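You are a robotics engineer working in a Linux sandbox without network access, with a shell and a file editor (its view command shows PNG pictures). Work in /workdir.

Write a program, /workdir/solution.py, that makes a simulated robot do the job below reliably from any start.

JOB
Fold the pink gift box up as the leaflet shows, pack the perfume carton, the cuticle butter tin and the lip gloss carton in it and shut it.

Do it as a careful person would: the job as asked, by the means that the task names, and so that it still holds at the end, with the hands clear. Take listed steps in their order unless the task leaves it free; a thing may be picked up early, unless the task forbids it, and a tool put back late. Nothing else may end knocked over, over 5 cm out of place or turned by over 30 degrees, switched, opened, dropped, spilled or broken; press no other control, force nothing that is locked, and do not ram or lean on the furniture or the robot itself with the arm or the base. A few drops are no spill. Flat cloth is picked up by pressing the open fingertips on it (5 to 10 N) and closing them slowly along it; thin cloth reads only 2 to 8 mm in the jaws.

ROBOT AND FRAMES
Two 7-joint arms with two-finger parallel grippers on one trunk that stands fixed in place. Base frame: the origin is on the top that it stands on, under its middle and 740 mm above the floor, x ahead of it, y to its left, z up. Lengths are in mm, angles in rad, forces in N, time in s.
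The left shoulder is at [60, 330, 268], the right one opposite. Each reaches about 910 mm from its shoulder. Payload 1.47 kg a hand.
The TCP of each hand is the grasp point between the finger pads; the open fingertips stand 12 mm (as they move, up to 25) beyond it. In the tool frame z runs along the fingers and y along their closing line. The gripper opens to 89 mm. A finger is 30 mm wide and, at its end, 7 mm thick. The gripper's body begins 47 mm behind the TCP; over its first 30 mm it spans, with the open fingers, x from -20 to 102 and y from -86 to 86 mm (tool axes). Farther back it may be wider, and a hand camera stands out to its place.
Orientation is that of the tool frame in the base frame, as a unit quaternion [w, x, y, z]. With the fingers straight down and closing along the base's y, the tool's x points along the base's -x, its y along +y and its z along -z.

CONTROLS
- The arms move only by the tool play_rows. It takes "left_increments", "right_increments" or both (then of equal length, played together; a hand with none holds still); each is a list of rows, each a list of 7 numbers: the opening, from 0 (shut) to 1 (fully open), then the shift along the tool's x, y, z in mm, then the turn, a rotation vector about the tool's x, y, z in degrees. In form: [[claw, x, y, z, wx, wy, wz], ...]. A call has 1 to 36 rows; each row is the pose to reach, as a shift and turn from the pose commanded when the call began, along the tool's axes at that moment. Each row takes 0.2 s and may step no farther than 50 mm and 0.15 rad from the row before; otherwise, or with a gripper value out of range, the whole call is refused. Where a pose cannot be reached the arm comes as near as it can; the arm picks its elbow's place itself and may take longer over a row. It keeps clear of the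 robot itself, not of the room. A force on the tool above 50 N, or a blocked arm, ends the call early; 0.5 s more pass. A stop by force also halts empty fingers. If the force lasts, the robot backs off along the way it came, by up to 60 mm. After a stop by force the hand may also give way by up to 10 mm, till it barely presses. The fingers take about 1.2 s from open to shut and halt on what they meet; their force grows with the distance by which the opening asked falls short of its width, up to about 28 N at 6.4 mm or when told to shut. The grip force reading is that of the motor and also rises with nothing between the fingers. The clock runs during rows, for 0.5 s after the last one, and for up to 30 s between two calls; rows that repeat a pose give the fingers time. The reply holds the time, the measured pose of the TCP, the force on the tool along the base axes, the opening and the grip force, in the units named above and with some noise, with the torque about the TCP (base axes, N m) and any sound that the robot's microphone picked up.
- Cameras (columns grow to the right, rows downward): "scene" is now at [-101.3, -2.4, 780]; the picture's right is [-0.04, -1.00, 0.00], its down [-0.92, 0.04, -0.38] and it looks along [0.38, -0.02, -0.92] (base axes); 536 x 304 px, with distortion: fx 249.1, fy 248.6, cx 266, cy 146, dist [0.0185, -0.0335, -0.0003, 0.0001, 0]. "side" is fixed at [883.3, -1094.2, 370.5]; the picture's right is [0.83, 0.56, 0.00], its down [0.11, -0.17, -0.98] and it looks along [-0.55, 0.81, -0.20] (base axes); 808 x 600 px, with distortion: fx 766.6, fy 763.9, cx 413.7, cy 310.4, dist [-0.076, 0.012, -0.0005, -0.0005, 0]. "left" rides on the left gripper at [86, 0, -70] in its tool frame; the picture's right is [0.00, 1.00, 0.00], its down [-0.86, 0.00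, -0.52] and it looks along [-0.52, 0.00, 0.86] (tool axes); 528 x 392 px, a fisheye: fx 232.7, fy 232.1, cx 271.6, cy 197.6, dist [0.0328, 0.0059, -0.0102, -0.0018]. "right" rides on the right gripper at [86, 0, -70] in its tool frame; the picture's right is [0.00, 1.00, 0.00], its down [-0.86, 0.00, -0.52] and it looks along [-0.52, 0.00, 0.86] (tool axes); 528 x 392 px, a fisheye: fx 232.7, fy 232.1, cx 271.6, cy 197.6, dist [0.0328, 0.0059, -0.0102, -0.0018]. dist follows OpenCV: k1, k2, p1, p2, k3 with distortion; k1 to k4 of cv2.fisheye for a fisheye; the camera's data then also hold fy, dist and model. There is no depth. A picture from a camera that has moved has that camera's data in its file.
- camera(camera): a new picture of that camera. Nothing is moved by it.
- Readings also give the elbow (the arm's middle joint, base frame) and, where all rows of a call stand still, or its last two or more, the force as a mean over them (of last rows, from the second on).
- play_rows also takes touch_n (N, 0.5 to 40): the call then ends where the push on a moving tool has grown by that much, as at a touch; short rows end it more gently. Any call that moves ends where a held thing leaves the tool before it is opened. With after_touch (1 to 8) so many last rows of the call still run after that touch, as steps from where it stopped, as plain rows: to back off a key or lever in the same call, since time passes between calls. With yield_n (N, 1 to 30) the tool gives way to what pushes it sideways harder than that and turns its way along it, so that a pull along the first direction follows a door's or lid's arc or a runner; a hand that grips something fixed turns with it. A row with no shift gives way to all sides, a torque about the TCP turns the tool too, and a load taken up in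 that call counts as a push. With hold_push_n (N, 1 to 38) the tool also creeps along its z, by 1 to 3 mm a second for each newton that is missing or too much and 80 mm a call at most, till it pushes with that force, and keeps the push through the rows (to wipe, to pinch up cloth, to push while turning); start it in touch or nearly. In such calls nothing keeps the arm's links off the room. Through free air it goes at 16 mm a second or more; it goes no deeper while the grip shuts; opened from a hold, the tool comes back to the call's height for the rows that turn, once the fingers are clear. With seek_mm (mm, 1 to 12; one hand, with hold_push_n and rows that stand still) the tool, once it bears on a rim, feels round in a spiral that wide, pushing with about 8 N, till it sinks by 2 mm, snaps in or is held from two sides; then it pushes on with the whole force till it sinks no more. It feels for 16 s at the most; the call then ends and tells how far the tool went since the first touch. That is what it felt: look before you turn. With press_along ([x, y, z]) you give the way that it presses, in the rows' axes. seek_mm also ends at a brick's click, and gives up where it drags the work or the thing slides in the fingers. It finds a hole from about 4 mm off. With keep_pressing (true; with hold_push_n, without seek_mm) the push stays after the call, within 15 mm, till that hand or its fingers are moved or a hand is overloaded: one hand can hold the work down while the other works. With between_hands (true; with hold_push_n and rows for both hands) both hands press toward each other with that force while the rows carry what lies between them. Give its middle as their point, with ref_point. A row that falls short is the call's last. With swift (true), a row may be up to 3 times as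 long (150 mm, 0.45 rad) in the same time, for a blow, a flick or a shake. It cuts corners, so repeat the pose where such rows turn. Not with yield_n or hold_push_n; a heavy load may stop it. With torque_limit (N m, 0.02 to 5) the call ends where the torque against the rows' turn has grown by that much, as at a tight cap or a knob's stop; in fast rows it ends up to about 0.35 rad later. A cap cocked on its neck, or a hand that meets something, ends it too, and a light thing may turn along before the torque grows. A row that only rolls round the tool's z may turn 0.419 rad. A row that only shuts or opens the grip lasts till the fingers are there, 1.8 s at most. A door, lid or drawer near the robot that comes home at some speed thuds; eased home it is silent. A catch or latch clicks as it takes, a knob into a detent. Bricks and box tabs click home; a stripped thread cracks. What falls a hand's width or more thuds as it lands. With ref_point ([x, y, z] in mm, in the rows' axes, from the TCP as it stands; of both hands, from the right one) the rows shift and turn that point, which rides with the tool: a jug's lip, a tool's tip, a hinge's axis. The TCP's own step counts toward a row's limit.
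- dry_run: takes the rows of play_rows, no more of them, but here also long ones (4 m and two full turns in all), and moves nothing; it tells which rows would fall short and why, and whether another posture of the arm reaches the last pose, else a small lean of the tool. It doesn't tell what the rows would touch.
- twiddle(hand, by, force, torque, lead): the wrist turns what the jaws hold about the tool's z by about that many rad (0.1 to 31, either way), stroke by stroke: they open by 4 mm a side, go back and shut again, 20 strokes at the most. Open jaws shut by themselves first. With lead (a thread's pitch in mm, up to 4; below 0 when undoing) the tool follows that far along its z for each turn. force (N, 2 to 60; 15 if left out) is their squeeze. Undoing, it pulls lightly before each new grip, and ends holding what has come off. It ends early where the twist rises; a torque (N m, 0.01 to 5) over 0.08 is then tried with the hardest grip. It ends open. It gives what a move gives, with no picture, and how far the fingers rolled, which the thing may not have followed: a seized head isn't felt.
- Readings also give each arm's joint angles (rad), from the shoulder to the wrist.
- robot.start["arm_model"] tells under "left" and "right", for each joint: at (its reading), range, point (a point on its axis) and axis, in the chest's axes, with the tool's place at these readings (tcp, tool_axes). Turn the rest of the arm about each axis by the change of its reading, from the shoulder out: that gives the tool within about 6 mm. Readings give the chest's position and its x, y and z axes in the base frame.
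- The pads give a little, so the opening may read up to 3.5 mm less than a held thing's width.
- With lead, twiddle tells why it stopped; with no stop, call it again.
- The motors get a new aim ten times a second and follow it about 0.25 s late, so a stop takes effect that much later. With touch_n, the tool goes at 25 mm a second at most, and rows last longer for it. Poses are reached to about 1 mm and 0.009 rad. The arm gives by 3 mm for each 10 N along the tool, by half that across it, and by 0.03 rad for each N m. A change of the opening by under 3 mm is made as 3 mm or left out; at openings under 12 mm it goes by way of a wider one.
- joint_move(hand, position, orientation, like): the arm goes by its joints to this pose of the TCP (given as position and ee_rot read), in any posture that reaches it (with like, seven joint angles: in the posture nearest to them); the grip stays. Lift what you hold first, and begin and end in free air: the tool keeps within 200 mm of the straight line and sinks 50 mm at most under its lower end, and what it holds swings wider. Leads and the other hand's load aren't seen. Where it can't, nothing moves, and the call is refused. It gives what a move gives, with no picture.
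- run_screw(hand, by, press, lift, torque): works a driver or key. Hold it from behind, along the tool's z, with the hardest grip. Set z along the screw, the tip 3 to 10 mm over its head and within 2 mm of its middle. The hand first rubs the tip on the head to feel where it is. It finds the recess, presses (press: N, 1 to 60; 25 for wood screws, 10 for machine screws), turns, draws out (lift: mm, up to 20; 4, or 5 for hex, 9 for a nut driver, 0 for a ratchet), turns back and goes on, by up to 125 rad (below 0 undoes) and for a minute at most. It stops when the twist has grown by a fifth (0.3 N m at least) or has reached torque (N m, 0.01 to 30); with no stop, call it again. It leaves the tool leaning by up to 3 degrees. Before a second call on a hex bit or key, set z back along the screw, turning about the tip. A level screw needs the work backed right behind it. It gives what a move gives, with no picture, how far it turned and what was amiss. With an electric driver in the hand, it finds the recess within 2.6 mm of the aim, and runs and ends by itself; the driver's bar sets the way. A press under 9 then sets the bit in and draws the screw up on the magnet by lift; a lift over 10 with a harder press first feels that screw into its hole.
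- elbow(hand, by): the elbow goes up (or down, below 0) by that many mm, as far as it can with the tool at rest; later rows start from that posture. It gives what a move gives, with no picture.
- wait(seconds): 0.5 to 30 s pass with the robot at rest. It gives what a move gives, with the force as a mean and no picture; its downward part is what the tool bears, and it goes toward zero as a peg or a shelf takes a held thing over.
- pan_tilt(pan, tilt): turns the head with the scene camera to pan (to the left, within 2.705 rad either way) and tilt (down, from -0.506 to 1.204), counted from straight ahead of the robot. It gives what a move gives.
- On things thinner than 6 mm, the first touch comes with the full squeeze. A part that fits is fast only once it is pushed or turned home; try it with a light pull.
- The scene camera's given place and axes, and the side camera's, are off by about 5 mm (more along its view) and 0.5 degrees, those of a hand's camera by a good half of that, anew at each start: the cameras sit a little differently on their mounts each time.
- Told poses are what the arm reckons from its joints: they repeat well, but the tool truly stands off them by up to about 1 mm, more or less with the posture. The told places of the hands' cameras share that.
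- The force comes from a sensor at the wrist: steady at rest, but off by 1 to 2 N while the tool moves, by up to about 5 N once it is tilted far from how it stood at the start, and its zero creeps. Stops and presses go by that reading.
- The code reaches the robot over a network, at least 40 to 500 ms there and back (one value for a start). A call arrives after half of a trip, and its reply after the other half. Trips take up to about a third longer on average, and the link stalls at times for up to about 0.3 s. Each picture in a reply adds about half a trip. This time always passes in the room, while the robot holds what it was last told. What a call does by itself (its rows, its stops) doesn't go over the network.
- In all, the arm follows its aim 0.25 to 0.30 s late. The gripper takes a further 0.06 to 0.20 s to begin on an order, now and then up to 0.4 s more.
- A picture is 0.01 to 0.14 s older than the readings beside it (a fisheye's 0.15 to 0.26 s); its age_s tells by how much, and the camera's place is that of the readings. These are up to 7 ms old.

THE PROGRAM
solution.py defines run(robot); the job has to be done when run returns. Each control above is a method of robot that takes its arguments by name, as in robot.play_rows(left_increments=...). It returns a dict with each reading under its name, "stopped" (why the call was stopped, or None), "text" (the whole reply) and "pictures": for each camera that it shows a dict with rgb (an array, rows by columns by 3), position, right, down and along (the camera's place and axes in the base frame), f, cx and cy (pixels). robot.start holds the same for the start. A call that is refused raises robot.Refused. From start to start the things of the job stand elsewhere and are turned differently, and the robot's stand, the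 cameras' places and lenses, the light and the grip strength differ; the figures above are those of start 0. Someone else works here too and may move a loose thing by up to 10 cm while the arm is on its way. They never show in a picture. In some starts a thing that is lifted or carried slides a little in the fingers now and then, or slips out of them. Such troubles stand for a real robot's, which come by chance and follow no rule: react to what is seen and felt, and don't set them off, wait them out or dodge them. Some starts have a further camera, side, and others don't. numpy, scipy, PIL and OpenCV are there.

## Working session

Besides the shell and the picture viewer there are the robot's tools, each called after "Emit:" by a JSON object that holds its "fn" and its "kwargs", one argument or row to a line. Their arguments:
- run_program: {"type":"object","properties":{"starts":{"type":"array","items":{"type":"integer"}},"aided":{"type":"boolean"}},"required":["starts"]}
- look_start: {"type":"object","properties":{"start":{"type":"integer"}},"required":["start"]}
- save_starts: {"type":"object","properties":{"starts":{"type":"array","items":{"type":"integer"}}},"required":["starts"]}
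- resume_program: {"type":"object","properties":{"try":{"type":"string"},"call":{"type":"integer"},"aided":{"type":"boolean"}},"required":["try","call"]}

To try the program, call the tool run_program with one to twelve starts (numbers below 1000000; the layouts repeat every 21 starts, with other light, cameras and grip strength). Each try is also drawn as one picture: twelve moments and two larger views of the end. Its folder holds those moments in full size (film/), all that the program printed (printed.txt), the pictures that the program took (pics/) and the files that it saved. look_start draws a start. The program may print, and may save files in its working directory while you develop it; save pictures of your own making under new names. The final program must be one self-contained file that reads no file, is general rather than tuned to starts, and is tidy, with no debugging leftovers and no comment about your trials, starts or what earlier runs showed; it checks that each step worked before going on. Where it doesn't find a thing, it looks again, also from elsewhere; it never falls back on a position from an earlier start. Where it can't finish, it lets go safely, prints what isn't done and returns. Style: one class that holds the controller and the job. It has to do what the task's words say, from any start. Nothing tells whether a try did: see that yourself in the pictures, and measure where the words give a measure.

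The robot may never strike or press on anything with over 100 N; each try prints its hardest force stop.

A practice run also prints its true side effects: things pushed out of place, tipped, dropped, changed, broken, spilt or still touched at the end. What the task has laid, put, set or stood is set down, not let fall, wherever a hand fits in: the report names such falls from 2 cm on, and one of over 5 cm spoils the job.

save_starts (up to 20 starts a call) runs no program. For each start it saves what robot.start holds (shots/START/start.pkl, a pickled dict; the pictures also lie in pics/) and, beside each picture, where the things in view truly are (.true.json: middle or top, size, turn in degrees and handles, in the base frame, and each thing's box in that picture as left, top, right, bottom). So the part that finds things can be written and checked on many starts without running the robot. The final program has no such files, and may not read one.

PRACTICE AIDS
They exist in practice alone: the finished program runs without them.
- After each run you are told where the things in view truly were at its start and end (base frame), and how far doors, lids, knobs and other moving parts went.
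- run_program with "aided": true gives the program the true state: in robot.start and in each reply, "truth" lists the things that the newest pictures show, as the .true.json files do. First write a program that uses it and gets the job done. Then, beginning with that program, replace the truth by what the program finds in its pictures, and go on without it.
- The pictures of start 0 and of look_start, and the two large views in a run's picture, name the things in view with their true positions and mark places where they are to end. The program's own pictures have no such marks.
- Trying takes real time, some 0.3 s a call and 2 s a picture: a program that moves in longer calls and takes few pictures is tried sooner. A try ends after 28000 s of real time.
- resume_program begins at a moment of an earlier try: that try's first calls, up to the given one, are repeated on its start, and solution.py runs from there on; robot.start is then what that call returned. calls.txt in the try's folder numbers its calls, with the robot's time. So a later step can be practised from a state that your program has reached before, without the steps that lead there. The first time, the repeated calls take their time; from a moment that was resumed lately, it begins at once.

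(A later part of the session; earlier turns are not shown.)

```bash
cd /workdir && ls && cat solution.py && wc src/*.py job.py && cat build.py && cat v/whole_solution.py
```

```text
__pycache__
aid.py
allv.py
build.py
cam.py
clash.py
dev.py
dry.py
ed.py
fitk.py
jl.py
job.py
kin.py
lay.py
lg.sh
meets.py
mins.py
mkenv.py
mont.py
offline.py
ops.py
pics
pv.py
reenv.py
runs
shots
sights.py
sightstat.py
sim.py
sm.py
solution.py
src
ss.py
start0
t.py
t2.py
t3.py
t4.py
t5.py
t6.py
t7.py
tab.py
topv.py
trace.py
tt.py
v
vis.py
why.py
import sys; sys.path.insert(0,'/workdir')
from aid import *
@main(Aided)
def run(d):
    d.restore('/workdir/runs/079_start50/at0364.pkl'); regoal(d); d.n=364; d.quiet=2
    job.print=lambda *a: d.say('PRINT',*a)
    d.view('left'); d.view('right')
    n=[0]
    def done():
        n[0]+=1
        return -1 in d.locked or n[0]>2
    d.ensure('roll', done, d.roll_side, -1)
   234   1544   9851 src/a_base.py
   192   1387   9675 src/a_bb_vision.py
    25    255   1684 src/a_c_class.py
   149    810   7557 src/b_move.py
   335   2673  21709 src/c_plan.py
   312   2359  20139 src/d_see.py
   651   4331  36997 src/e_job.py
  1898  13359 107612 job.py
  3796  26718 215224 total
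import glob
open('/workdir/job.py','w').write(''.join(open(f).read() for f in sorted(glob.glob('/workdir/src/*.py'))).rstrip()+'\n')
import sys; sys.path.insert(0,'/workdir')
from aid import *
@main(Aided)
def run(d):
    whole(d)
```

```bash
cd /workdir && cat aid.py && cat src/a_c_class.py && cat src/e_job.py | head -330
```

```text
import sys,pickle,time,traceback; sys.path.insert(0,'/workdir')
from job import *
import job
np.set_printoptions(precision=1,suppress=True,linewidth=220)
NAMES={'front wall':'front','back wall':'back','lid':'lid','tuck flap':'tuck'}
for sn,s in (('right',1),('left',-1)):
    for a,b in (('front ear','front ear'),('back ear','back ear'),('outer wall','outer'),('wall top','top'),('inner wall','inner'),('lid wing','wing')): NAMES[sn+' '+a]=(b,s)
def short(k): return k if isinstance(k,str) else ''.join(w[0] for w in k[0].split())+'+-'[k[1]<0]
ENV={9:(((21,71,46.7),(1220,800)),(-74,60,41)),2:(((333,-170,-90),(1220,800)),(395.7,-145.3,-94))}
class Aided(Packer):
    """practice wrapper: logs the truth"""
    quiet=False
    def __init__(s,robot):
        s.t0=time.time(); s.full=open('full.txt','w'); pics=robot.start.setdefault('pictures',{})
        for h in HANDS:
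            if h not in pics: pics[h]=pickle.load(open('/workdir/shots/0/start.pkl','rb'))['pictures'][h]
        super().__init__(robot); s.true={}; s.tf={}; s.fresh={}; s.log=[]; s.n=0; s.take(robot.start); s.sounds=[]; s.shown={}
    def take(s,rep):
        tr=rep.get('truth') or []
        if isinstance(tr,dict): tr=tr.get('things',[])
        s.fresh={}
        for t in tr:
            n=t['name'].replace('pink gift box ',''); s.true[n]=t
            if n in NAMES: s.tf[NAMES[n]]=s.fresh[NAMES[n]]=t['now']
    def call(s,control,**a):
        s.n+=1; rep=super().call(control,**a); s.take(rep)
        s.log.append({k:v for k,v in rep.items() if k not in('pictures','truth','arm_model')})
        for l in rep['text'].split('\n'):
            if not l.startswith(('t:','left_','right_','chest','head','left joints allow','right joints allow','stops so far')) and 'as much as was asked' not in l and l.strip() and control!='camera' and l!='stopped: None': 'hardest' in l or s.say('  !',l[:150],loud='held thing' not in l and 'hardest' not in l and 'stopped in' not in l)
        return rep
    def tplace(s):
        b=s.true['pink gift box']; return np.array([*b['centre'][:2],b['yaw']],float)
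    def tstate(s): return np.r_[s.tplace(),[s.tf.get(n,0) for n in CREASES]]
    def err(s,x,names=None):
        e=x-s.tstate(); b=s.local(np.r_[x[:2],0],s.tplace())
        return f'err u{b[0]:+.1f} v{b[1]:+.1f} y{wrap(e[2]):+.1f} '+' '.join(f'{short(n)}={t:.0f}{d:+.0f}' for k,(n,t,d) in enumerate(zip(CREASES,s.tstate()[3:],e[3:])) if abs(d)>2.5 or (names is not None and names[k]))
    def note(s,*a):
        if a[0]=='plan' and a[1]=='route' and a[3]<1.5: return
        if a[0]=='plan':
            if a[1] not in ('slide',): s.say(*[round(x,1) if isinstance(x,float) else x for x in a[1:]],loud=a[1]=='route' and a[3]>4)
        elif a[0]=='survey': pickle.dump([{k:v for k,v in w.items() if k!='maps'} for w in a[2]],open('surveyviews.pkl','wb')); s.say('survey',np.array(a[1],float).round(2).tolist(),s.table,s.leaflet,s.tray,s.place)
        elif a[0]=='step': s.say('STEP',a[1],loud=False); s.save(f'./at{s.n:04d}.pkl')
        elif a[0]=='view': s.say(' view',a[1],'%.2f %.2f'%(a[2].share,a[2].latest),a[2].count,s.err(a[2].state),loud=False)
        elif a[0]=='sight':
            _,n,pl,sc,ed,wi,wo,view=a; t=s.true.get(n); e=t and np.r_[pl[:2]-t['centre'][:2],wrap(2*(pl[2]-t['yaw']))/2*(n[0]!='c')]; ok=np.mean(ed>.45)>.85 and wi.mean()>.25+3*wo.mean()
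            s.say(' sight',n[:4],view['name'],'%.2f %.2f'%(sc,np.mean(ed>.45)),int(ok),e,t and s.local(np.array(t['centre']),s.tplace()),t and (round(wrap(t['yaw']-s.tplace()[2])),t['tilt']),loud=bool(t and ok and abs(e).max()>5))
        elif a[0]=='confirm': s.say(' confirm',a[1],'%.2f'%a[2].share,a[2].count,s.err(a[2].state),loud=a[2].share<.5)
        elif a[0]=='looked':
            _,views,exp,doubt,fit=a; e=fit.state-s.tstate(); s.say('look',len(views),'%.2f'%fit.share,s.tplace(),s.err(fit.state,doubt[3:]>4),loud=abs(e[:2]).max()>3 or abs(e[3:]).max()>8)
            pickle.dump(dict(views=[{k:v for k,v in w.items() if k!='maps'} for w in views],expected=exp,doubt=doubt,truth=s.tstate(),mounts=s.mounts,mount_doubt=s.mount_doubt,n=s.n,table=s.table),open(f'look{s.n:04d}.pkl','wb'))
        else: s.say(*a,*(['F%.1f B%.1f'%(s.tf.get('front',0),s.tf.get('back',0))] if a[0] in('between','square','rolled','raised') and len(a)<4 else []),'|',' '.join(f'{short(k)}={v:.0f}' for k,v in s.fresh.items() if abs(v-s.shown.get(k,0))>.8),'|',*[f'{h[0]}{np.round(s.local(s.force(h)+[*s.place[:2],0],s.place))}' for h in HANDS],s.tplace(),loud=False); s.shown.update({k:v for k,v in s.fresh.items() if abs(v-s.shown.get(k,0))>.8})
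    def say(s,*a,loud=True):
        print(f'#{s.n} [{time.time()-s.t0:.0f}/{time.process_time():.0f}]'+'*'*bool(loud),*a,file=s.full,flush=True)
        if not s.quiet or loud and s.quiet!=2: print(f'#{s.n}',*a)
    KEEP=('place','folds','table','leaflet','tray','goal','true','tf','n','mounts','mount_doubt','lenses','doubts','presents','hints','packing_sides','packed','busy','locked','creased','clicks','caution','picked')
    def save(s,name): pickle.dump({k:getattr(s,k) for k in s.KEEP if hasattr(s,k)},open(name if '/' in name else f'/workdir/v/{name}.pkl','wb'))
    def restore(s,name):
        for k,v in pickle.load(open(name if '/' in name else f'/workdir/v/{name}.pkl','rb')).items(): setattr(s,k,v[0] if k=='table' and isinstance(v,tuple) else v)
    def items(s): print('   items',*[f"{n[:4]} {s.local(np.array(s.true[n]['centre']),s.tplace())} yaw {wrap(s.true[n]['yaw']-s.tplace()[2]):.0f} tilt {s.true[n]['tilt']}" for n in PRESENTS if n in s.true])
def main(cls):
    def deco(f):
        def run(robot):
            d=cls(robot)
            try: f(d)
            except (Blocked,Failed) as e: print('BLOCKED',d.n,e,[np.round(d.reading[h+'_joint angles'],2).tolist() for h in HANDS]); print(''.join(traceback.format_exc().split('\n')[3:12:2])[:600])
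            pickle.dump(d.log,open('log.pkl','wb'))
        return run
    return deco
def regoal(d):
    d.goal={h:d.measured(h)._replace(o=d.measured(h).o) for h in HANDS}

def whole(d):
    """the whole job; the program's own prints go to the log"""
    import builtins
    d.quiet=2; job.print=lambda *a: d.say('PRINT',*a)
    try: d.work()
    except Exception: d.say('CRASH',traceback.format_exc()[-700:].replace('\n',' | ')); builtins.print('CRASH')
    d.save(f'./at{d.n:04d}.pkl')
class Packer:
    def __init__(self, robot):
        self.robot = robot
        self.reading = robot.start
        self.goal = {hand: self.measured(hand) for hand in HANDS}
        self.busy = set()  # hands that hold something
        self.folds = dict.fromkeys(PANELS, 0.)
        self.place = self.table = self.leaflet = self.tray = None
        self.presents, self.hints = {}, {}  # name -> where it has been seen, and where it should be once it has been handled
        self.picked = None  # the hand that has a present, and the pose in which it took it
        self.packing_sides = (1, -1)
        self.creased, self.locked = set(), set()  # sides whose ridge has been bent, and whose tabs are home
        self.clicks = 0
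        self.anchor = None  # tells the box's place from the pose of a hand that has clamped it
        self.shunned = []  # places of the box where the present step has gone wrong
        self.tried = Counter()  # how often in that step a hand or a grip has been tried in vain
        self.caution = 0  # further room to leave round the arms, once one of them has brushed something
        self.doubts = {}  # crease -> by how much its angle may be off until the next look
        self.mounts = np.zeros(6 * len(CAMERAS))  # shift and turn of each camera on its mount
        self.mount_doubt = np.diag(np.repeat([3, .4, 3, .4, 6, .6], 3) ** 2)
        self.lenses = {}  # each hand's camera in the frame of its tool
        for hand in HANDS:
            view, tool = self.view(hand, robot.start['pictures'][hand]), self.goal[hand]
            self.lenses[hand] = {**view, 'position': (view['told'] - tool.p) @ tool.R, 'axes': tool.R.T @ view['axes']}

    # ---- Ways of touching the card

    @staticmethod
    def at_edge(hinge, out, radius, angle, lag=0., lean=0., kink=0.):
        """Shut fingers with their narrow side behind a flap's edge, and their tips `lag` past that edge."""
        out = np.array([*out, 0.])
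        edge = np.array([*hinge, CARD / 2]) + radius * (out * cos(angle) + Z * sin(angle))
        slope = min(lean, 90 - angle - kink)
        point = edge - lag * (out * sin(slope) + Z * cos(slope)) + (out * sin(angle) - Z * cos(angle)) * CARD / 2
        point[2] = max(point[2], 2.5 + 30 * sin(lean))
        return tip_at(point, aim(out, out * lean), x=-15)

    def behind(self, panel, spot, R, folds):
        """Shut fingers against the outer face of a panel, at a spot (u, v) of the flat blank."""
        turned, shift = panel_frames({**self.folds, **folds})[panel]
        normal = np.clip(-4 * R.T @ turned[:, 2], -1, 1)
        return tip_at(turned @ [*spot, 0] + shift, R, x=-15 * normal[0], y=-11 * normal[1])

    def prepare(self, ways, shapes=()):
        """Bring the box to a place where one of the ways can be done. Returns that way and the working hand."""
        flat, planner = self.folds['front'] < 60, None
        for attempt in range(30 if flat else 6):
            (cost,), (choice,) = self.rate(ways, shapes, self.place[None])
            self.note('plan', cost, choice[1], self.place, choice[0].get('tag'))
            limit = cost - .6 - attempt * (.05 if flat else .4)
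            if limit < .2:
                return choice
            planner = planner or (self.slide_plan if flat else self.carry_plan)(ways, shapes)
            move = planner(limit)
            if move is None:
                break
            move()
            self.look()
        if move or cost > CEILING:
            raise Blocked('the box does not come to a place where the hands can work on it')
        return choice

    def carry(self, number, path):
        """Slide the box along a path of places in one of the grips on its front wall."""
        hand, hold = self.wall_grips[0][number]
        poses = [placed(hold, place) for place in path]
        self.tried.update([hand, number])
        self.travel(hand, backed(poses[0], 50), [*poses, backed(poses[-1], 50)], path)
        self.tried.subtract([hand, number])
        self.confirm(hand)
        self.take_wall(hand, hold)
        self.move(hand, *(placed(hold._replace(o=0), place) for place in path[1:]), step=20, rest=1)
        self.place = path[-1]
        self.grip(hand, hold.o)
        self.withdraw(hand, 50)

    def drag(self, spots, shift, twist):
        """Press the open fingertips on one of the spots of the flat blank, and shift or twist it. It lags behind."""
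        parts, options = np.linspace(0, 1, 5), []
        for hand, spot, roll in itertools.product(HANDS, spots, range(0, 360, 180 if twist else 45)):
            ways, turns = ((parts - (1 - share) / 2) / share for share in (DRAG_SHARE, TWIST_SHARE))
            places = spread(spot[None], self.place) + np.outer(ways, shift) + np.outer(self.place[2] + roll + turns * twist, Z)
            poses = placed(tip_at(Z * CARD, aim(X), OPEN), places)
            cost = max(self.stroke_cost(hand, backed(poses, height)) for height in (0, 60))
            cost += shortfall(self.off_edges(poses.p).min(), 60, 15)
            cost += np.linalg.norm(poses.p[0] - self.goal[hand].p) / 2000 + (1 - poses.R[0, :, 0] @ self.goal[hand].R[:, 0]) / 10
            options.append((cost, hand, spot, [Pose(p, R, OPEN) for p, R in zip(poses.p, poses.R)]))
        options = sorted(options, key=lambda option: option[0])
        cost, hand, spot, poses = min((option for option in options[:5] if option[0] < options[0][0] + 3),
                                      key=lambda option: option[0] + self.route(option[1], backed(option[3][0], 60), None, 2)[1] / 2)
        self.note('plan', 'drag', cost, hand, spot, shift, twist)
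        self.travel(hand, shifted(poses[0], Z * 60), poses)
        self.move(hand, shifted(poses[0], Z * 10), rest=1)
        self.touch(hand, -Z * 18)
        self.move(hand, self.goal[hand], rest=3, hold_push_n=10)
        self.place = slid(self.place, spot, shift, twist)
        self.move(hand, *(shifted(pose, self.goal[hand].p - poses[0].p) for pose in poses[1:]), step=7, hold_push_n=10)
        self.withdraw(hand, 150 if self.arm_cost(hand, backed(self.goal[hand], 150))[0] < cost + 1 else 60)

    def confirm(self, hand):
        """Check from where a hand is that nobody has moved the box since the last look."""
        state = self.box_state()
        fit = self.fit([self.view(hand)], BLANK, box_frames, 'pink', state, np.r_[3, 3, 1.5, np.full(len(CREASES), 1.5)])
        self.note('confirm', hand, fit)
        if fit.count > 20 and (fit.share < .3 or np.linalg.norm((fit.state - state)[:3] * [1, 1, 2]) > 7):
            raise Blocked('the box is not where it was')

    def take_places(self, hand, start, hold, force=0):
        """Bring one hand to where its work starts. The other one presses on the box with `force`, or else grips it."""
        holder = OTHER[hand]
        above = {hand: placed(start, self.place), holder: placed(backed(hold, 75), self.place)}
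        first = max(HANDS, key=lambda h: self.route(h, above[h], above[OTHER[h]], 0)[1] + .5 * (h == holder))
        self.travel(first, above[first], [placed(hold, self.place)] * (first == holder))
        self.busy.add(first)
        if first == hand:
            self.travel(holder, above[holder])
        self.confirm(holder)
        if force:
            self.follow(holder, [backed(shifted(hold, Z * 14), 20), shifted(hold, Z * 14)], rest=1)
            self.press(holder, force)
        else:
            self.take_wall(holder, hold)
        if first == holder:
            self.travel(hand, above[hand])
        self.busy.discard(hand)

    def take_wall(self, hand, hold):
        self.follow(hand, [backed(hold, 42)])
        self.approach(hand, hold, 'front', 'back')
        self.grip(hand, 0)
        self.busy.add(hand)

    def approach(self, hand, pose, *creases):
        """Go to a pose of the box frame. Nothing is in the way unless one of these creases is not at its angle."""
        if self.follow(hand, [pose], step=12, touch_n=7):
            self.expect(dict.fromkeys(creases, (None, 25)))
            raise Blocked(f'something is in the way of the {hand} hand')

    def let_up(self, hand):
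        self.anchor = None
        if self.reading[hand + '_gripper_force'] > 15 and self.measured(hand).o > 1:
            self.grip(hand, 34)
        self.settle(hand)
        self.withdraw(hand)

    def lift_edge(self, hand, hinge, out, radius, top, push):
        """Raise a flat flap by friction: push on its edge and swing the fingertip up round its crease.

        Returns whether the flap is still felt at the top of the swing.
        """
        outward = turn(Z, self.place[2]) @ [*out, 0]
        self.follow(hand, [shifted(self.at_edge(hinge, out, radius + 7, 0), Z * 3)], rest=2)
        zero = self.force(hand)
        self.touch(hand, -Z * 12, 2)
        level, give = self.goal[hand], self.give(hand)
        wanted = outward * (push + 1) + Z * 3
        self.move(hand, shifted(level, -outward * 7 - Z * .5), shifted(level, -outward * 7 - .7 * give @ wanted),
                  step=5, rest=1)
        self.load(hand, wanted, zero)
        start = shifted(self.goal[hand], give @ (Z * 3 + outward * push))
        rays = [outward * cos(angle) + Z * sin(angle) for angle in np.linspace(0, top, 7)[1:]]
        self.move(hand, *(shifted(start, (ray - outward) * radius - give @ ray * push) for ray in rays), rest=2)
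        return (self.force(hand) - zero) @ outward > 2.5

    # ---- The steps of the leaflet

    def fold_front(self):
        ways = []
        for side, camera in itertools.product((1, -1), (X, -X)):
            sweep = [self.at_edge((-side * 30, -54), -Y[:2], 61, angle, 15) for angle in range(14, 151, 8)]
            flick = self.at_edge((side * 50, -54), -Y[:2], 70, 0)
            ways.append(dict(side=side, sweep=sweep, work=[flick, sweep[0], sweep[9], sweep[-1]], tag=(side, camera),
                             hold=tip_at((side * 58, 22, CARD), aim(camera, (side * 22, 8)))))
        way, hand = self.prepare(ways, [{'front': 90}])
        self.take_places(hand, shifted(way['work'][0], Z * 50), way['hold'], 25)
        flat = self.folds['front'] < 10
        self.expect({'front': (86, 10), **{('front ear', side): (-8, 8) for side in (1, -1)}})
        if flat and not self.lift_edge(hand, (way['side'] * 50, -54), -Y[:2], 63, 42, 11):
            raise Blocked('the front wall slipped off the fingertip')
        clear = shifted(self.at_edge((way['side'] * 50, -54), -Y[:2], 78, 0), Z * 3)
        sweep = way['sweep']
        self.follow(hand, [shifted(clear, Z * 35), clear, shifted(sweep[0], -Y * 14), *sweep], rest=1)
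        self.note('pushed')
        self.wait(8)
        self.follow(hand, [*sweep[:8:-1], shifted(sweep[9], -Y * 25), shifted(sweep[9], -Y * 25 + Z * 50)])
        self.let_up(OTHER[hand])

    def lift_tuck(self):
        ways = [dict(u=u, work=[self.at_edge((u, 221.4), Y[:2], 63, angle) for angle in (0, 50)], tag=(u, camera, lean),
                     hold=tip_at((u, 168, CARD), aim(camera, (lean, -18))))
                for u in (-45, 45) for camera in (X, -X, -Y) for lean in (-15, 15)]
        way, hand = self.prepare(ways)
        self.take_places(hand, shifted(way['work'][0], Z * 50), way['hold'], 25)
        self.expect({'tuck': (24, 10)})
        self.lift_edge(hand, (way['u'], 221.4), Y[:2], 56.6, 52, 11)
        self.wait(3)
        self.follow(hand, [shifted(way['work'][1], Y * 35), shifted(way['work'][1], Y * 35 + Z * 30)])
        self.let_up(OTHER[hand])

    def fold_back(self):
        """Swing the back wall up by the tuck flap's edge, then push it on over by the lid."""
        ways = []
        for side, u, (spot, lean) in itertools.product((1, -1), (0, 55), ((155, 25), (203, 6))):
            hinge = (side * u, 54)
            up = [self.at_edge(hinge, Y[:2], 218, angle, 16, np.interp(angle, (20, 70), (25, 0)), 22)
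                  for angle in range(6, 115, 6)]
            over = [self.at_edge(hinge, Y[:2], np.interp(angle, (90, 125, 144), (167, 135, 120)), angle, 28,
                                 np.interp(angle, (55, 105), (25, 0))) for angle in range(42, 145, 6)]
            ways.append(dict(work=[shifted(up[0], Y * 16), *up, *over], up=up, over=over, tag=(side, u, spot),
                             hold=tip_at((side * spot, 0, CARD), aim(side * X, (side * lean, 0)), OPEN)))
        way, hand = self.prepare(ways, [{'back': 45}, {'back': 90}, {'back': 135}])
        up, over = way['up'], way['over']
        self.take_places(hand, shifted(way['work'][0], Z * 50), way['hold'], 22)
        low = self.folds['back'] < 50
        self.expect({'back': (80, 10), 'lid': (0, 8), 'tuck': (None, 8),
                     **{(part, side): (None, 6) for part in ('back ear', 'wing') for side in (1, -1)}})
        if low:
            self.follow(hand, [way['work'][0], *up], step=25)
            self.note('up')
            self.wait(5)
            self.follow(hand, [*up[:7:-1], shifted(up[7], Y * 15)], step=25)
        self.follow(hand, over, step=25)
        self.note('over')
        self.wait(8)
        self.follow(hand, [*over[:4:-1], shifted(over[5], Y * 20 + Z * 10), shifted(over[5], Y * 20 + Z * 90)], step=25)
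        self.let_up(OTHER[hand])

    @staticmethod
    def far_holds(side):
        """Grips on the front wall, away from one side."""
        return [tip_at((-side * 50, -54, 34), aim(-side * X, (-side * lean, 0)), 34.) for lean in (5, 17)]

    def fold_ear(self, side, wall):
        """Turn an ear in, past square, so that it springs back to nearly square. `wall` is -1 in front, 1 behind."""
        ear = ('back ear' if wall > 0 else 'front ear', side)
        R = aim((side, -.36), (side * 42, -24)) if wall > 0 else aim(side * X, (side * 20, 0))
        sweep = [self.behind(ear, (side * 123, wall * (86 if wall > 0 else 80)), R, {ear: angle})
                 for angle in np.linspace(self.folds[ear] - 27, 144, 13)]
        sweep[0] = shifted(sweep[0], [side * 6, 8 * (wall > 0), 0])
        entry = shifted(sweep[0], [side * 45, 0, 30])
        back = [pose for pose in sweep[::-1] if side * (pose.p + pose.R[:, 2] * 25)[0] < 118][:6]
        way, hand = self.prepare([dict(work=[entry, *sweep], hold=hold) for hold in self.far_holds(side)])
        self.take_places(hand, entry, way['hold'])
        self.approach(hand, sweep[0], ear)
        self.expect({ear: (82, 10), PANELS[ear][0]: (None, 6), **({('wing', side): (None, 8), 'lid': (None, 4)} if wall > 0 else {})})
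        self.follow(hand, sweep[1:], step=20)
        self.note('ear')
        self.wait(8)
        self.follow(hand, back, step=20)
        self.withdraw(hand, 70)
        self.let_up(OTHER[hand])

    def lift_side(self, side):
        """Bend the end of a side flap up, so that a finger can get under it."""
        out = side * X[:2]
        work = [self.at_edge((side * 160, -12), out, radius, angle) for radius, angle in ((72, 0), (65, 60))]
        way, hand = self.prepare([dict(work=work, hold=hold) for hold in self.far_holds(side)])
        self.take_places(hand, shifted(work[0], Z * 50), way['hold'])
        self.expect({('outer', side): (None, 4), ('top', side): (3, 3), ('inner', side): (25, 10)})
        self.lift_edge(hand, (side * 160, -12), out, 65, 60, 8)
        self.wait(4)
        self.follow(hand, [shifted(work[1], side * X * 45), shifted(work[1], side * X * 45 + Z * 40)], step=25)
        self.let_up(OTHER[hand])

    def tip_lid_back(self):
        """Bend the lid back, so that it leaves room over the box."""
        ways = []
        for side in (1, -1):
            sweep = [self.at_edge((side * 55, 54), -Y[:2], 154, angle, 16) for angle in range(58, 131, 8)]
            sweep = [shifted(pose, Z * 63) for pose in sweep]
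            ways += [dict(work=[shifted(sweep[0], Z * 60), *sweep], hold=hold) for hold in self.far_holds(side)]
        way, hand = self.prepare(ways, [{'lid': -40}])
        self.take_places(hand, way['work'][0], way['hold'])
        self.expect({'lid': (-14, 10), 'tuck': (None, 6)})
        self.follow(hand, way['work'][1:], step=25)
        self.note('lid')
        self.wait(6)
        self.follow(hand, way['work'][::-1], step=30)
        self.let_up(OTHER[hand])

    @staticmethod
    def over_side(side, u, z, lean, opening=0.):
        """The hand across a side wall, leaning outward, with the edge of its inner finger's pad at (u, z)."""
        R = aim(-Y, (side * lean, -11))
        return tip_at((side * u, -10, z), R, opening, y=-np.sign(side * R[0, 1]) * opening / 2)

    def caging(self, side):
        """Poses in which the fingers close loosely round a side flap's inner wall, stand the flap up and let it sink back."""
        def along(outer, lean, opening, depth=22):
            out, across = np.array([sin(lean), cos(lean)]), np.array([-cos(lean), sin(lean)])
            crease = [93.3, CARD / 2] + 63 * np.array([cos(outer), sin(outer)]) + 7 * unit(out + 2 * np.array([cos(outer), sin(outer)]))
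            return self.over_side(side, *crease + depth * out + (opening - 3.5) * across, lean, opening)
        entry = [self.over_side(side, u, z, 44, 46.) for u, z in ((217, 82), (217, 43), (172, 43))]
        return (entry + [along(0, 44, opening) for opening in (46., 40., 34., 28., 22., 16., 11., 7.)]
                + [along(outer, 44 - outer / 2, 7.) for outer in range(12, 85, 12)]
                + [along(64, 14, 7.), along(45, 25, 7.), along(45, 25, 14.), along(45, 25, 14., 90)])

    def raising(self, side, outer):
        """Poses in which shut fingers push a half-raised side flap upright and come to stand on its ridge."""
        keys = []
        for angle in np.linspace(outer, 78, 4):
            turned, shift = panel_frames({('outer', side): angle, ('top', side): 10, ('inner', side): 35})['inner', side]
            u, _, z = turned @ [side * 171, 0, -6] + shift
            keys.append((side * u, z, np.interp(angle, (40, 78), (44, 18))))
        keys[:0] = [(keys[0][0] + out, keys[0][1] + up, keys[0][2]) for out, up in ((70, 20), (60, -15), (22, -15))]
        return [self.over_side(side, *key) for key in keys + [(91, 81, 18), (87, 76, 15)]]

    def rolling(self, side, outer):
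        """Poses in which one finger stands the outer wall up and the other one rolls the inner wall down behind it."""
        keys = [(93.3 + 48 * cos(angle) + 1.5 - 60, 1.5 + 48 * sin(angle) + 60, 45, 85) for angle in np.linspace(outer - 14, 90, 5)]
        keys += [(55, 82, 38, 51), (72, 70, 28, 26), (76, 61, 18, 21), (71, 53, 8, 25), (65, 41, 0, 31), (61, 28, 0, 35),
                 (62, 17, 0, 34), (67, 11, 0, 29), (76, 11, 0, 20), (84.8, 11, 0, 10)]
        poses = [self.over_side(side, *key) for key in keys]
        return [backed(poses[0], 55), *poses]

    def ear_hold(self, side):
        """A grip on a back ear."""
        lean = 90 - self.folds['back']
        return tip_at([side * 90, 54, CARD / 2] + turn(X, -lean) @ [0, -37, 24], aim(-Y, (0, lean - 22)), 44.)

    def clamp(self, hand, side):
        """From now on, reckon the box's place from a hand that grips one of its sides."""
        def pads():
            return backed(self.measured(hand), -15).p

        def place():
            yaw = self.place[2] + wrap(2 * (heading(self.measured(hand).R[:, 1]) - self.place[2])) / 2
            return np.r_[(pads() - turn(Z, yaw) @ spot)[:2], yaw]
        spot = [side * 90, self.local(pads(), self.place)[1], 0]
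        self.anchor = place

    def square_walls(self, hand, side, hold):
        """Swing the back wall upright by the gripped ear. Then grip the tips of both ears and press the box down.

        The ears are gripped so high above the floor that both walls stand square once the fingertips reach it.
        """
        hinge, swing = np.array([0, 54, CARD / 2]), turn(X, 89 - self.folds['back'])
        self.follow(hand, [Pose(hinge + swing @ (hold.p - hinge), swing @ hold.R, 0)], step=4, rest=3)
        self.note('nudged', self.measured(hand).o)
        self.grip(hand, hold.o)
        height = (13, 11.7, 14.3)[self.tried['ears'] % 3]
        self.follow(hand, [tip_at((side * 90, 2.5, height), aim(-Y, (0, -14)), hold.o)], rest=1)
        self.note('between')
        self.grip(hand, 0)
        gripped = self.measured(hand)
        if not 1.5 < gripped.o < 6:
            raise Blocked('the ears are not between the fingers')
        self.tried['ears'] += 1
        self.clamp(hand, side)
        self.move(hand, self.goal[hand], rest=16, hold_push_n=27, keep_pressing=True, press_along=(-Z @ gripped.R).tolist())
        self.note('square', self.measured(hand).p[2] - reach(0), self.measured(hand).p - gripped.p)

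    def roll_side(self, side):
        """Stand a side flap up, crease its ridge, roll it in over the ears and press its tabs home.
```

```bash
cd /workdir && sed -n 330,660p src/e_job.py
```

```text
        The crease under the ridge is stiffer than the one beyond it, so it only bends when the ridge itself is pressed.
        """
        outer = self.folds['outer', side]
        creased = side in self.creased and outer > 30
        caging = self.caging(side) if outer < 30 else []
        raising = [] if creased else self.raising(side, 44 if caging else outer)
        rolling = self.rolling(side, outer if creased else 50)
        hold = tip_at((-side * 90, 0, 34), aim(-Y, (0, -14)), 40.) if self.locked else self.ear_hold(-side)
        way, hand = self.prepare([dict(work=caging + raising + rolling, hold=hold)])
        self.take_places(hand, way['work'][0], way['hold'])
        self.expect({'front': (None, 5), 'back': (None, 8), 'lid': (None, 5), ('outer', side): (55, 20), ('top', side): (50, 20),
                     ('inner', side): (30, 20), **{(ear, end): (None, 5) for ear in ('front ear', 'back ear') for end in (1, -1)}})
        if self.locked:
            self.clamp(OTHER[hand], -side)
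        else:
            self.square_walls(OTHER[hand], -side, hold)
        clicks = self.clicks
        if caging:
            self.follow(hand, caging, step=12)
            self.note('caged')
        if not creased:
            self.follow(hand, raising[:2], step=20)
            zero, felt = self.force(hand), []
            self.follow(hand, raising[2:], step=12)
            self.note('raised')
            sag = self.give(hand) @ turn(Z, self.place[2]) @ [side * .3, 0, 1]
            for u, z, lean, force in ((86, 73, 15, 8), (85, 71, 13, 14), (83, 68, 6, 18), (81, 65, 0, 14)):
                self.move(hand, shifted(placed(self.over_side(side, u, z, lean), self.place), -sag * force), step=2, rest=1)
                self.note('ridge', self.local(self.measured(hand).p + self.measured(hand).R[:, 2] * reach(0), self.place))
                felt.append(self.force(hand)[2] - zero[2])
            if max(felt) < 4:
                raise Blocked('the side flap did not come up')
            self.wait(6)
            if self.measured(hand).p[2] - reach(0) > 67:
                raise Blocked('the ridge of the side flap rests on a wall')
            self.creased.add(side)
            self.follow(hand, [self.over_side(side, 100, 95, 20), self.over_side(side, 150, 135, 40)], step=20)
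            self.note('off')
            self.follow(hand, rolling[:1], rest=3)
        zero = self.force(hand)
        self.follow(hand, rolling[1:], step=5, rest=1)
        self.note('rolled')
        self.grip(hand, 0)
        self.note('shut', self.reading[hand + '_opening'])
        self.load(hand, np.zeros(3), zero)
        self.note('centred', self.reading[hand + '_opening'], self.local(self.measured(hand).p + self.measured(hand).R[:, 2] * reach(0), self.place))
        if not 6.5 < self.measured(hand).o < 13:
            raise Blocked('the side walls did not close over the ears')
        self.move(hand, *[self.goal[hand]._replace(o=opening) for opening in (13, 13, 13, 20)], rest=1)
        self.note('open')
        self.move(hand, backed(self.goal[hand], 70), step=20)
        ridge = self.over_side(side, 88.5, 76, 0)
        self.follow(hand, [ridge], rest=5)
        self.note('above')
        self.press(hand, 28)
        self.note('pressed')
        if self.clicks > clicks:
            self.lock(side)
        self.withdraw(hand, 70)
        self.let_up(OTHER[hand])

    def lock(self, side):
        """Note that a side's tabs have clicked home, which holds its walls and ears square."""
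        self.locked.add(side)
        for name, angle in ((('outer', side), 92), (('top', side), 92), (('inner', side), 86), (('front ear', side), 90),
                            (('back ear', side), 90), ('front', 89), ('back', 89)):
            self.folds[name], self.doubts[name] = angle, 2

    @staticmethod
    def grasp(present, pitch, tilt=0):
        """The hand on a present, in a frame under its middle with x along its length."""
        return tip_at((0, 0, 3.5 + 15 * sin(pitch)), aim(X, (pitch, tilt)), present.width)

    def way_in(self, present, pitch, side):
        """Poses of the box frame that take a present down into the box, the camera toward the front."""
        grasp, tip, poses = self.grasp(present, pitch), max(pitch - 21, 0), []
        for u, v, height, tilt, twist in present.way:
            R = turn(Y, -tilt * np.sign(u) * side) @ turn(Z, twist * side - 90) @ turn(Y, -tip)
            height += CARD + present.width / 2 * sin(tilt) + present.length / 2 * sin(tip)
            poses.append(Pose([side * u, v, height] + R @ grasp.p, R @ grasp.R, 0))
        return poses

    def pick_plan(self, name, hand, pitch):
        """Cost of the best grip of one hand on a present, and that grip in the present's frame."""
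        present, place = PRESENTS[name], self.presents[name]
        angles = grid(np.arange(0, 360, 15 if present.length == present.width else 180), (0, -7, 7, -13, 13))
        options = [placed(shifted(self.grasp(present, pitch, tilt), Z * 4)._replace(o=present.width + 16), (0, 0, by))
                   for by, tilt, _ in angles]
        grips = self.stack([placed(option, place) for option in options])
        cost, balls = self.arm_cost(hand, grips, tray=False)
        cost = np.maximum(cost, self.arm_cost(hand, backed(grips, 100))[0]) + (angles[:, 1] / 11) ** 2
        if self.lies_within(name, 0):
            cost += shortfall(self.gap(balls, self.card(0)), 0, 5)
        fingers = grips.p[:, None] + grid((-15, 0, 15), np.array([-1, 1]) * (present.width / 2 + 14)) @ np.swapaxes(grips.R, 1, 2)
        for other in set(self.presents) - {name}:
            beyond = abs(self.local(fingers, self.presents[other])[..., :2]) - np.array(PRESENTS[other][:2]) / 2
            cost += shortfall(beyond.max(-1).min(-1), 8, 8)
        return cost.min(), options[cost.argmin()]

    def pick_up(self, name, hand, grip, then):
        """Check from just above a present that it is still there, feel for what it lies on, grip it and lift it."""
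        planned = self.presents[name]
        self.travel(hand, placed(backed(grip, 100), planned), [placed(grip, planned), *then])
        there = self.sight(name, self.view(hand), planned, 15)
        self.hints[name] = seen = self.presents.pop(name)
        if not there:
            raise Blocked(f'the {name} is not where it was')
        grip = placed(grip, np.r_[seen[:2], planned[2] + wrap(2 * (seen[2] - planned[2])) / 2])
        self.move(hand, backed(grip, 35), rest=1)
        if not self.move(hand, grip, shifted(grip, -Z * 12), step=3, touch_n=3) or self.goal[hand].p[2] > grip.p[2] + 6:
            raise Blocked(f'the fingers did not come down beside the {name}')
        self.move(hand, shifted(self.goal[hand], Z * 3.5), rest=1)
        self.picked = (hand, self.goal[hand])
        self.busy.add(hand)
        self.grip(hand, 0)
        self.note('grip', self.reading[hand + '_opening'], self.picked[1].p - grip.p)
        self.move(hand, shifted(self.goal[hand], Z * 15), shifted(backed(self.goal[hand], 40), Z * 15), step=15, rest=2)
        self.check_grip(hand)

    def check_grip(self, hand):
        if self.measured(hand).o < 10:
            self.picked = None
            raise Blocked('the present is not between the fingers')

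    def set_down(self, hand):
        """Lower the present until it is borne, and let go of it."""
        self.move(hand, shifted(self.goal[hand], -Z * 16), step=1.5, touch_n=3)
        self.note('down', self.local(self.goal[hand].p, self.place), self.reading[hand + '_opening'])
        self.grip(hand, self.measured(hand).o + 6)
        self.picked = None
        self.withdraw(hand, 90)

    def pack(self, name):
        present, ways = PRESENTS[name], []
        for pitch, side in itertools.product((12, 21, 30), self.packing_sides):
            extra = {hand: self.pick_plan(name, hand, pitch)[0] + pitch / 100 for hand in HANDS}
            work = [pose._replace(o=present.width) for pose in self.way_in(present, pitch, side)]
            ways.append(dict(work=work, extra=extra, pitch=pitch, side=side, tag=(pitch, side, extra)))
        way, hand = self.prepare(ways) if not self.lies_within(name, 0) else self.rate(ways, (), self.place[None])[1][0]
        poses = self.way_in(present, way['pitch'], way['side'])
        self.pick_up(name, hand, self.pick_plan(name, hand, way['pitch'])[1], [placed(pose, self.place) for pose in poses])
        self.travel(hand, placed(poses[0], self.place))
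        self.check_grip(hand)
        self.confirm(hand)
        # A touch well down in the box is the floor or another present. Higher up, it is the rim.
        if self.follow(hand, poses[1:], step=12, touch_n=7) and self.goal[hand].p[2] > poses[-1].p[2] + 32:
            raise Blocked(f'the {name} does not go into the box')
        self.packing_sides = (way['side'],)
        self.hints[name] = np.r_[self.goal[hand].p[:2], self.place[2] + 90]
        self.set_down(hand)

    def lies_within(self, name, margin):
        """Whether a present is in the box, so far from the front and the side walls."""
        outline = self.local(rim(present_shape(PRESENTS[name])[0], lying()(self.presents[name])), self.place)
        return abs(outline[:, 0]).max() < 89 - margin and -56 + margin < outline[:, 1].min() and outline[:, 1].max() < 62

    def crease_tuck(self):
        """Press the tuck flap's edge down toward the lid's hinge, so that the flap folds and the lid stays."""
        ways = []
        for side, camera in itertools.product((1, -1), (-Y, Y)):
            sweep = []
            for angle in np.linspace(self.folds['tuck'], 146, 12):
                lid = np.interp(angle, (self.folds['tuck'], 90), (self.folds['lid'], -20))
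                turned, shift = panel_frames({**self.folds, 'lid': lid, 'tuck': angle})['tuck']
                edge, face = np.array([(0, 278, 1.5), (0, 261.4, 0)]) @ turned.T + shift
                sweep.append(tip_at((side * 45, edge[1] + 1.6, max(edge[2], face[2]) + .5), aim(camera)))
            ways += [dict(work=[shifted(sweep[0], Z * 25), *sweep], hold=hold) for hold in self.far_holds(side)]
        way, hand = self.prepare(ways, [{'lid': -30}])
        self.take_places(hand, way['work'][0], way['hold'])
        self.expect({'tuck': (88, 10), 'lid': (None, 8)})
        self.follow(hand, way['work'][1:], step=12)
        self.note('tuck')
        self.wait(8)
        self.follow(hand, way['work'][:2:-1], step=30)
        self.let_up(OTHER[hand])

    def fold_wing(self, side):
        """Turn a wing of the lid in as far as it goes, so that it springs back to nearly square."""
        wing, sweep = ('wing', side), []
        for angle in np.linspace(self.folds[wing] - 28, 156, 13):
            part = np.clip((angle - 10) / 134, 0, 1)
            R = aim((side, -.6 * part), (side * (40 - 10 * part), 18 - 43 * part))
            sweep.append(self.behind(wing, (side * 120, 158), R, {wing: angle}))
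        entry = shifted(sweep[0], [side * 30, 15, 40])
        way, hand = self.prepare([dict(work=[entry, *sweep], hold=hold) for hold in self.far_holds(side)])
        self.take_places(hand, entry, way['hold'])
        self.approach(hand, sweep[0], wing, 'lid')
        self.expect({wing: (89, 10), 'lid': (None, 5), 'tuck': (None, 5)})
        self.follow(hand, sweep[1:], step=20)
        self.note('wing')
        self.wait(8)
        self.follow(hand, sweep[:4:-1], step=20)
        self.withdraw(hand, 70)
        self.let_up(OTHER[hand])

    def shut_lid(self):
        """Straddle the lid's upper crease: one finger brings the lid down and the other steers the tuck flap in."""
        keys = ((self.folds['lid'] - 7, 18, 78), (0, 20, 78), (18, 20, 78), (30, 20, 76), (36, 21, 66), (42, 26, (92, 32)),
                (46, 30, (102, 34)), (50, 34, (110, 36)), (54, 38, (111, 38)), (58, 42, (110, 38)), (62, 42, (108, 35)),
                (66, 42, (104, 30)), (71, 39, 54), (76, 34, 58), (83, 26, 60), (91, 16, 60))
        ways = []
        for side in (1, -1):
            sweep = []
            for lid, behind, tuck in keys:
                steered = isinstance(tuck, tuple)
                frames = panel_frames({**self.folds, 'back': 90, 'lid': lid, 'tuck': tuck[0] if steered else 88})
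                rear = frames['lid'][0] @ [-side * 15, 221.4 - behind, 0] + frames['lid'][1]
                front = frames['tuck'][0] @ [-side * 15, 221.4 + tuck[1], 0] + frames['tuck'][1] if steered else rear - Y * tuck
                across = rear - front
                R = aim(-side * X, (0, -np.degrees(np.arctan2(across[2], across[1]))))
                sweep.append(tip_at((rear + front) / 2, R, np.linalg.norm(across)))
            ways += [dict(work=[shifted(sweep[0], Z * 45), *sweep], tag=(side, v),
                          hold=tip_at((side * 102, v, 62.5), aim(side * X, (side * 25, 0)))) for v in (-10,)]
        way, hand = self.prepare(ways)
        self.take_places(hand, way['work'][0], way['hold'], 20)
        self.approach(hand, way['work'][1], 'lid', 'tuck')
        self.expect({'lid': (90, 10), 'tuck': (90, 8), **{('wing', side): (None, 5) for side in (1, -1)}})
        for k, pose in enumerate(way['work'][2:]):
            self.follow(hand, [pose], step=8, rest=1)
            self.note('shut', keys[k + 1][0], self.reading[hand + '_gripper_force'])
        self.wait(4)
        self.withdraw(hand, 50)
        self.note('released')
        self.let_up(OTHER[hand])

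    def press_lid(self):
        """Press the lid's front edge home."""
        way, hand = self.prepare([dict(work=[tip_at((0, -38, 100), aim(camera)), tip_at((0, -38, 62), aim(camera))])
                                  for camera in (X, -X, Y, -Y)])
        self.travel(hand, placed(shifted(way['work'][0], Z * 20), self.place))
        self.confirm(hand)
        self.expect({'lid': (91, 8)})
        self.follow(hand, way['work'], step=8, touch_n=12)
        self.move(hand, self.goal[hand], rest=8, hold_push_n=12)
        self.note('pressed', self.measured(hand).p[2] - reach(0))
        self.withdraw(hand, 70)

    # ---- The job

    def let_go(self):
        """Bring both hands clear, the one that holds the box last. A present in the hand goes back where it lay."""
        if self.picked:
            hand, pose = self.picked
            with contextlib.suppress(Blocked):
                self.withdraw(hand, 50)
                self.busy.add(hand)
                self.travel(hand, shifted(backed(pose, 40), Z * 25)._replace(o=0))
                self.move(hand, shifted(pose, Z * 8)._replace(o=0), step=12, touch_n=5)
                self.set_down(hand)
        loaded = set(self.picked[:1] if self.picked else ())
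        for hand in sorted(set(HANDS) - loaded, key=lambda hand: hand in self.busy):
            with contextlib.suppress(Blocked):
                if self.measured(hand).p[2] < 230:
                    self.let_up(hand)
        self.busy = loaded

    def ensure(self, what, done, step, *arguments):
        """Do a step, and look, until it is done."""
        self.shunned, self.tried = [], Counter()
        for _ in range(5):
            if done():
                return
            self.note('step', what)
            try:
                step(*arguments)
            except Blocked as trouble:
                print(f'Trying again to {what}: {trouble}')
                self.shunned.append(self.place)
                self.let_go()
            self.look()
        if not done():
            raise Failed(f'could not {what}')

    def bend(self, what, crease, angle, step, *arguments):
        self.ensure(what, lambda: self.folds[crease] > angle, step, *arguments)

    def fold_tray(self):
        self.bend('fold the front wall up', 'front', 74, self.fold_front)
        self.bend('bend the tuck flap', 'tuck', 14, self.lift_tuck)
        self.bend('fold the back wall up', 'back', 72, self.fold_back)
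        for side, (wall, ear) in itertools.product((1, -1), ((-1, 'front ear'), (1, 'back ear'))):
            self.bend(f'turn a {ear} in', (ear, side), 68, self.fold_ear, side, wall)
        for side in (-1, 1):
            self.ensure('bend a side flap', lambda: sum(self.folds[part, side] for part in ('outer', 'top', 'inner')) > 18,
                        self.lift_side, side)
            self.ensure('roll a side wall in', lambda: side in self.locked, self.roll_side, side)
            self.ensure('tip the lid back', lambda: self.folds['lid'] < -7, self.tip_lid_back)

    def pack_presents(self):
        def packed(name):
            if name not in self.presents:
                self.locate(name)
            return self.lies_within(name, 8)  # The lid's flaps need room along the walls.
        for _ in range(2):  # The second time round shows whether packing one has shoved another.
            for name in PRESENTS:
                self.ensure(f'pack the {name}', functools.partial(packed, name), self.pack, name)
            self.presents, self.hints = {}, dict.fromkeys(PRESENTS, self.place)

    def fold_lid(self):
        self.bend('fold the tuck flap', 'tuck', 76, self.crease_tuck)
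        for side in (1, -1):
            self.bend('fold a wing of the lid', ('wing', side), 82, self.fold_wing, side)
        self.bend('bring the lid down', 'lid', 66, self.shut_lid)
        self.bend('press the lid home', 'lid', 87, self.press_lid)

    def work(self):
        stages = [('find the things', self.survey), ('fold the box up', self.fold_tray),
                  ('pack the presents', self.pack_presents), ('shut the box', self.fold_lid)]
        try:
            while stages:
                stages[0][1]()
                stages.pop(0)
        except (Failed, Blocked) as trouble:
            print(f'Stopped: {trouble}. Not done: {", ".join(what for what, _ in stages)}.')
            self.let_go()
        else:
            print('The box is folded, packed and shut.')


def run(robot):
    Packer(robot).work()
```

```bash
cd /workdir && cp v/whole_solution.py solution.py && python build.py && python -c "import job"
```

```text
(no output)
```

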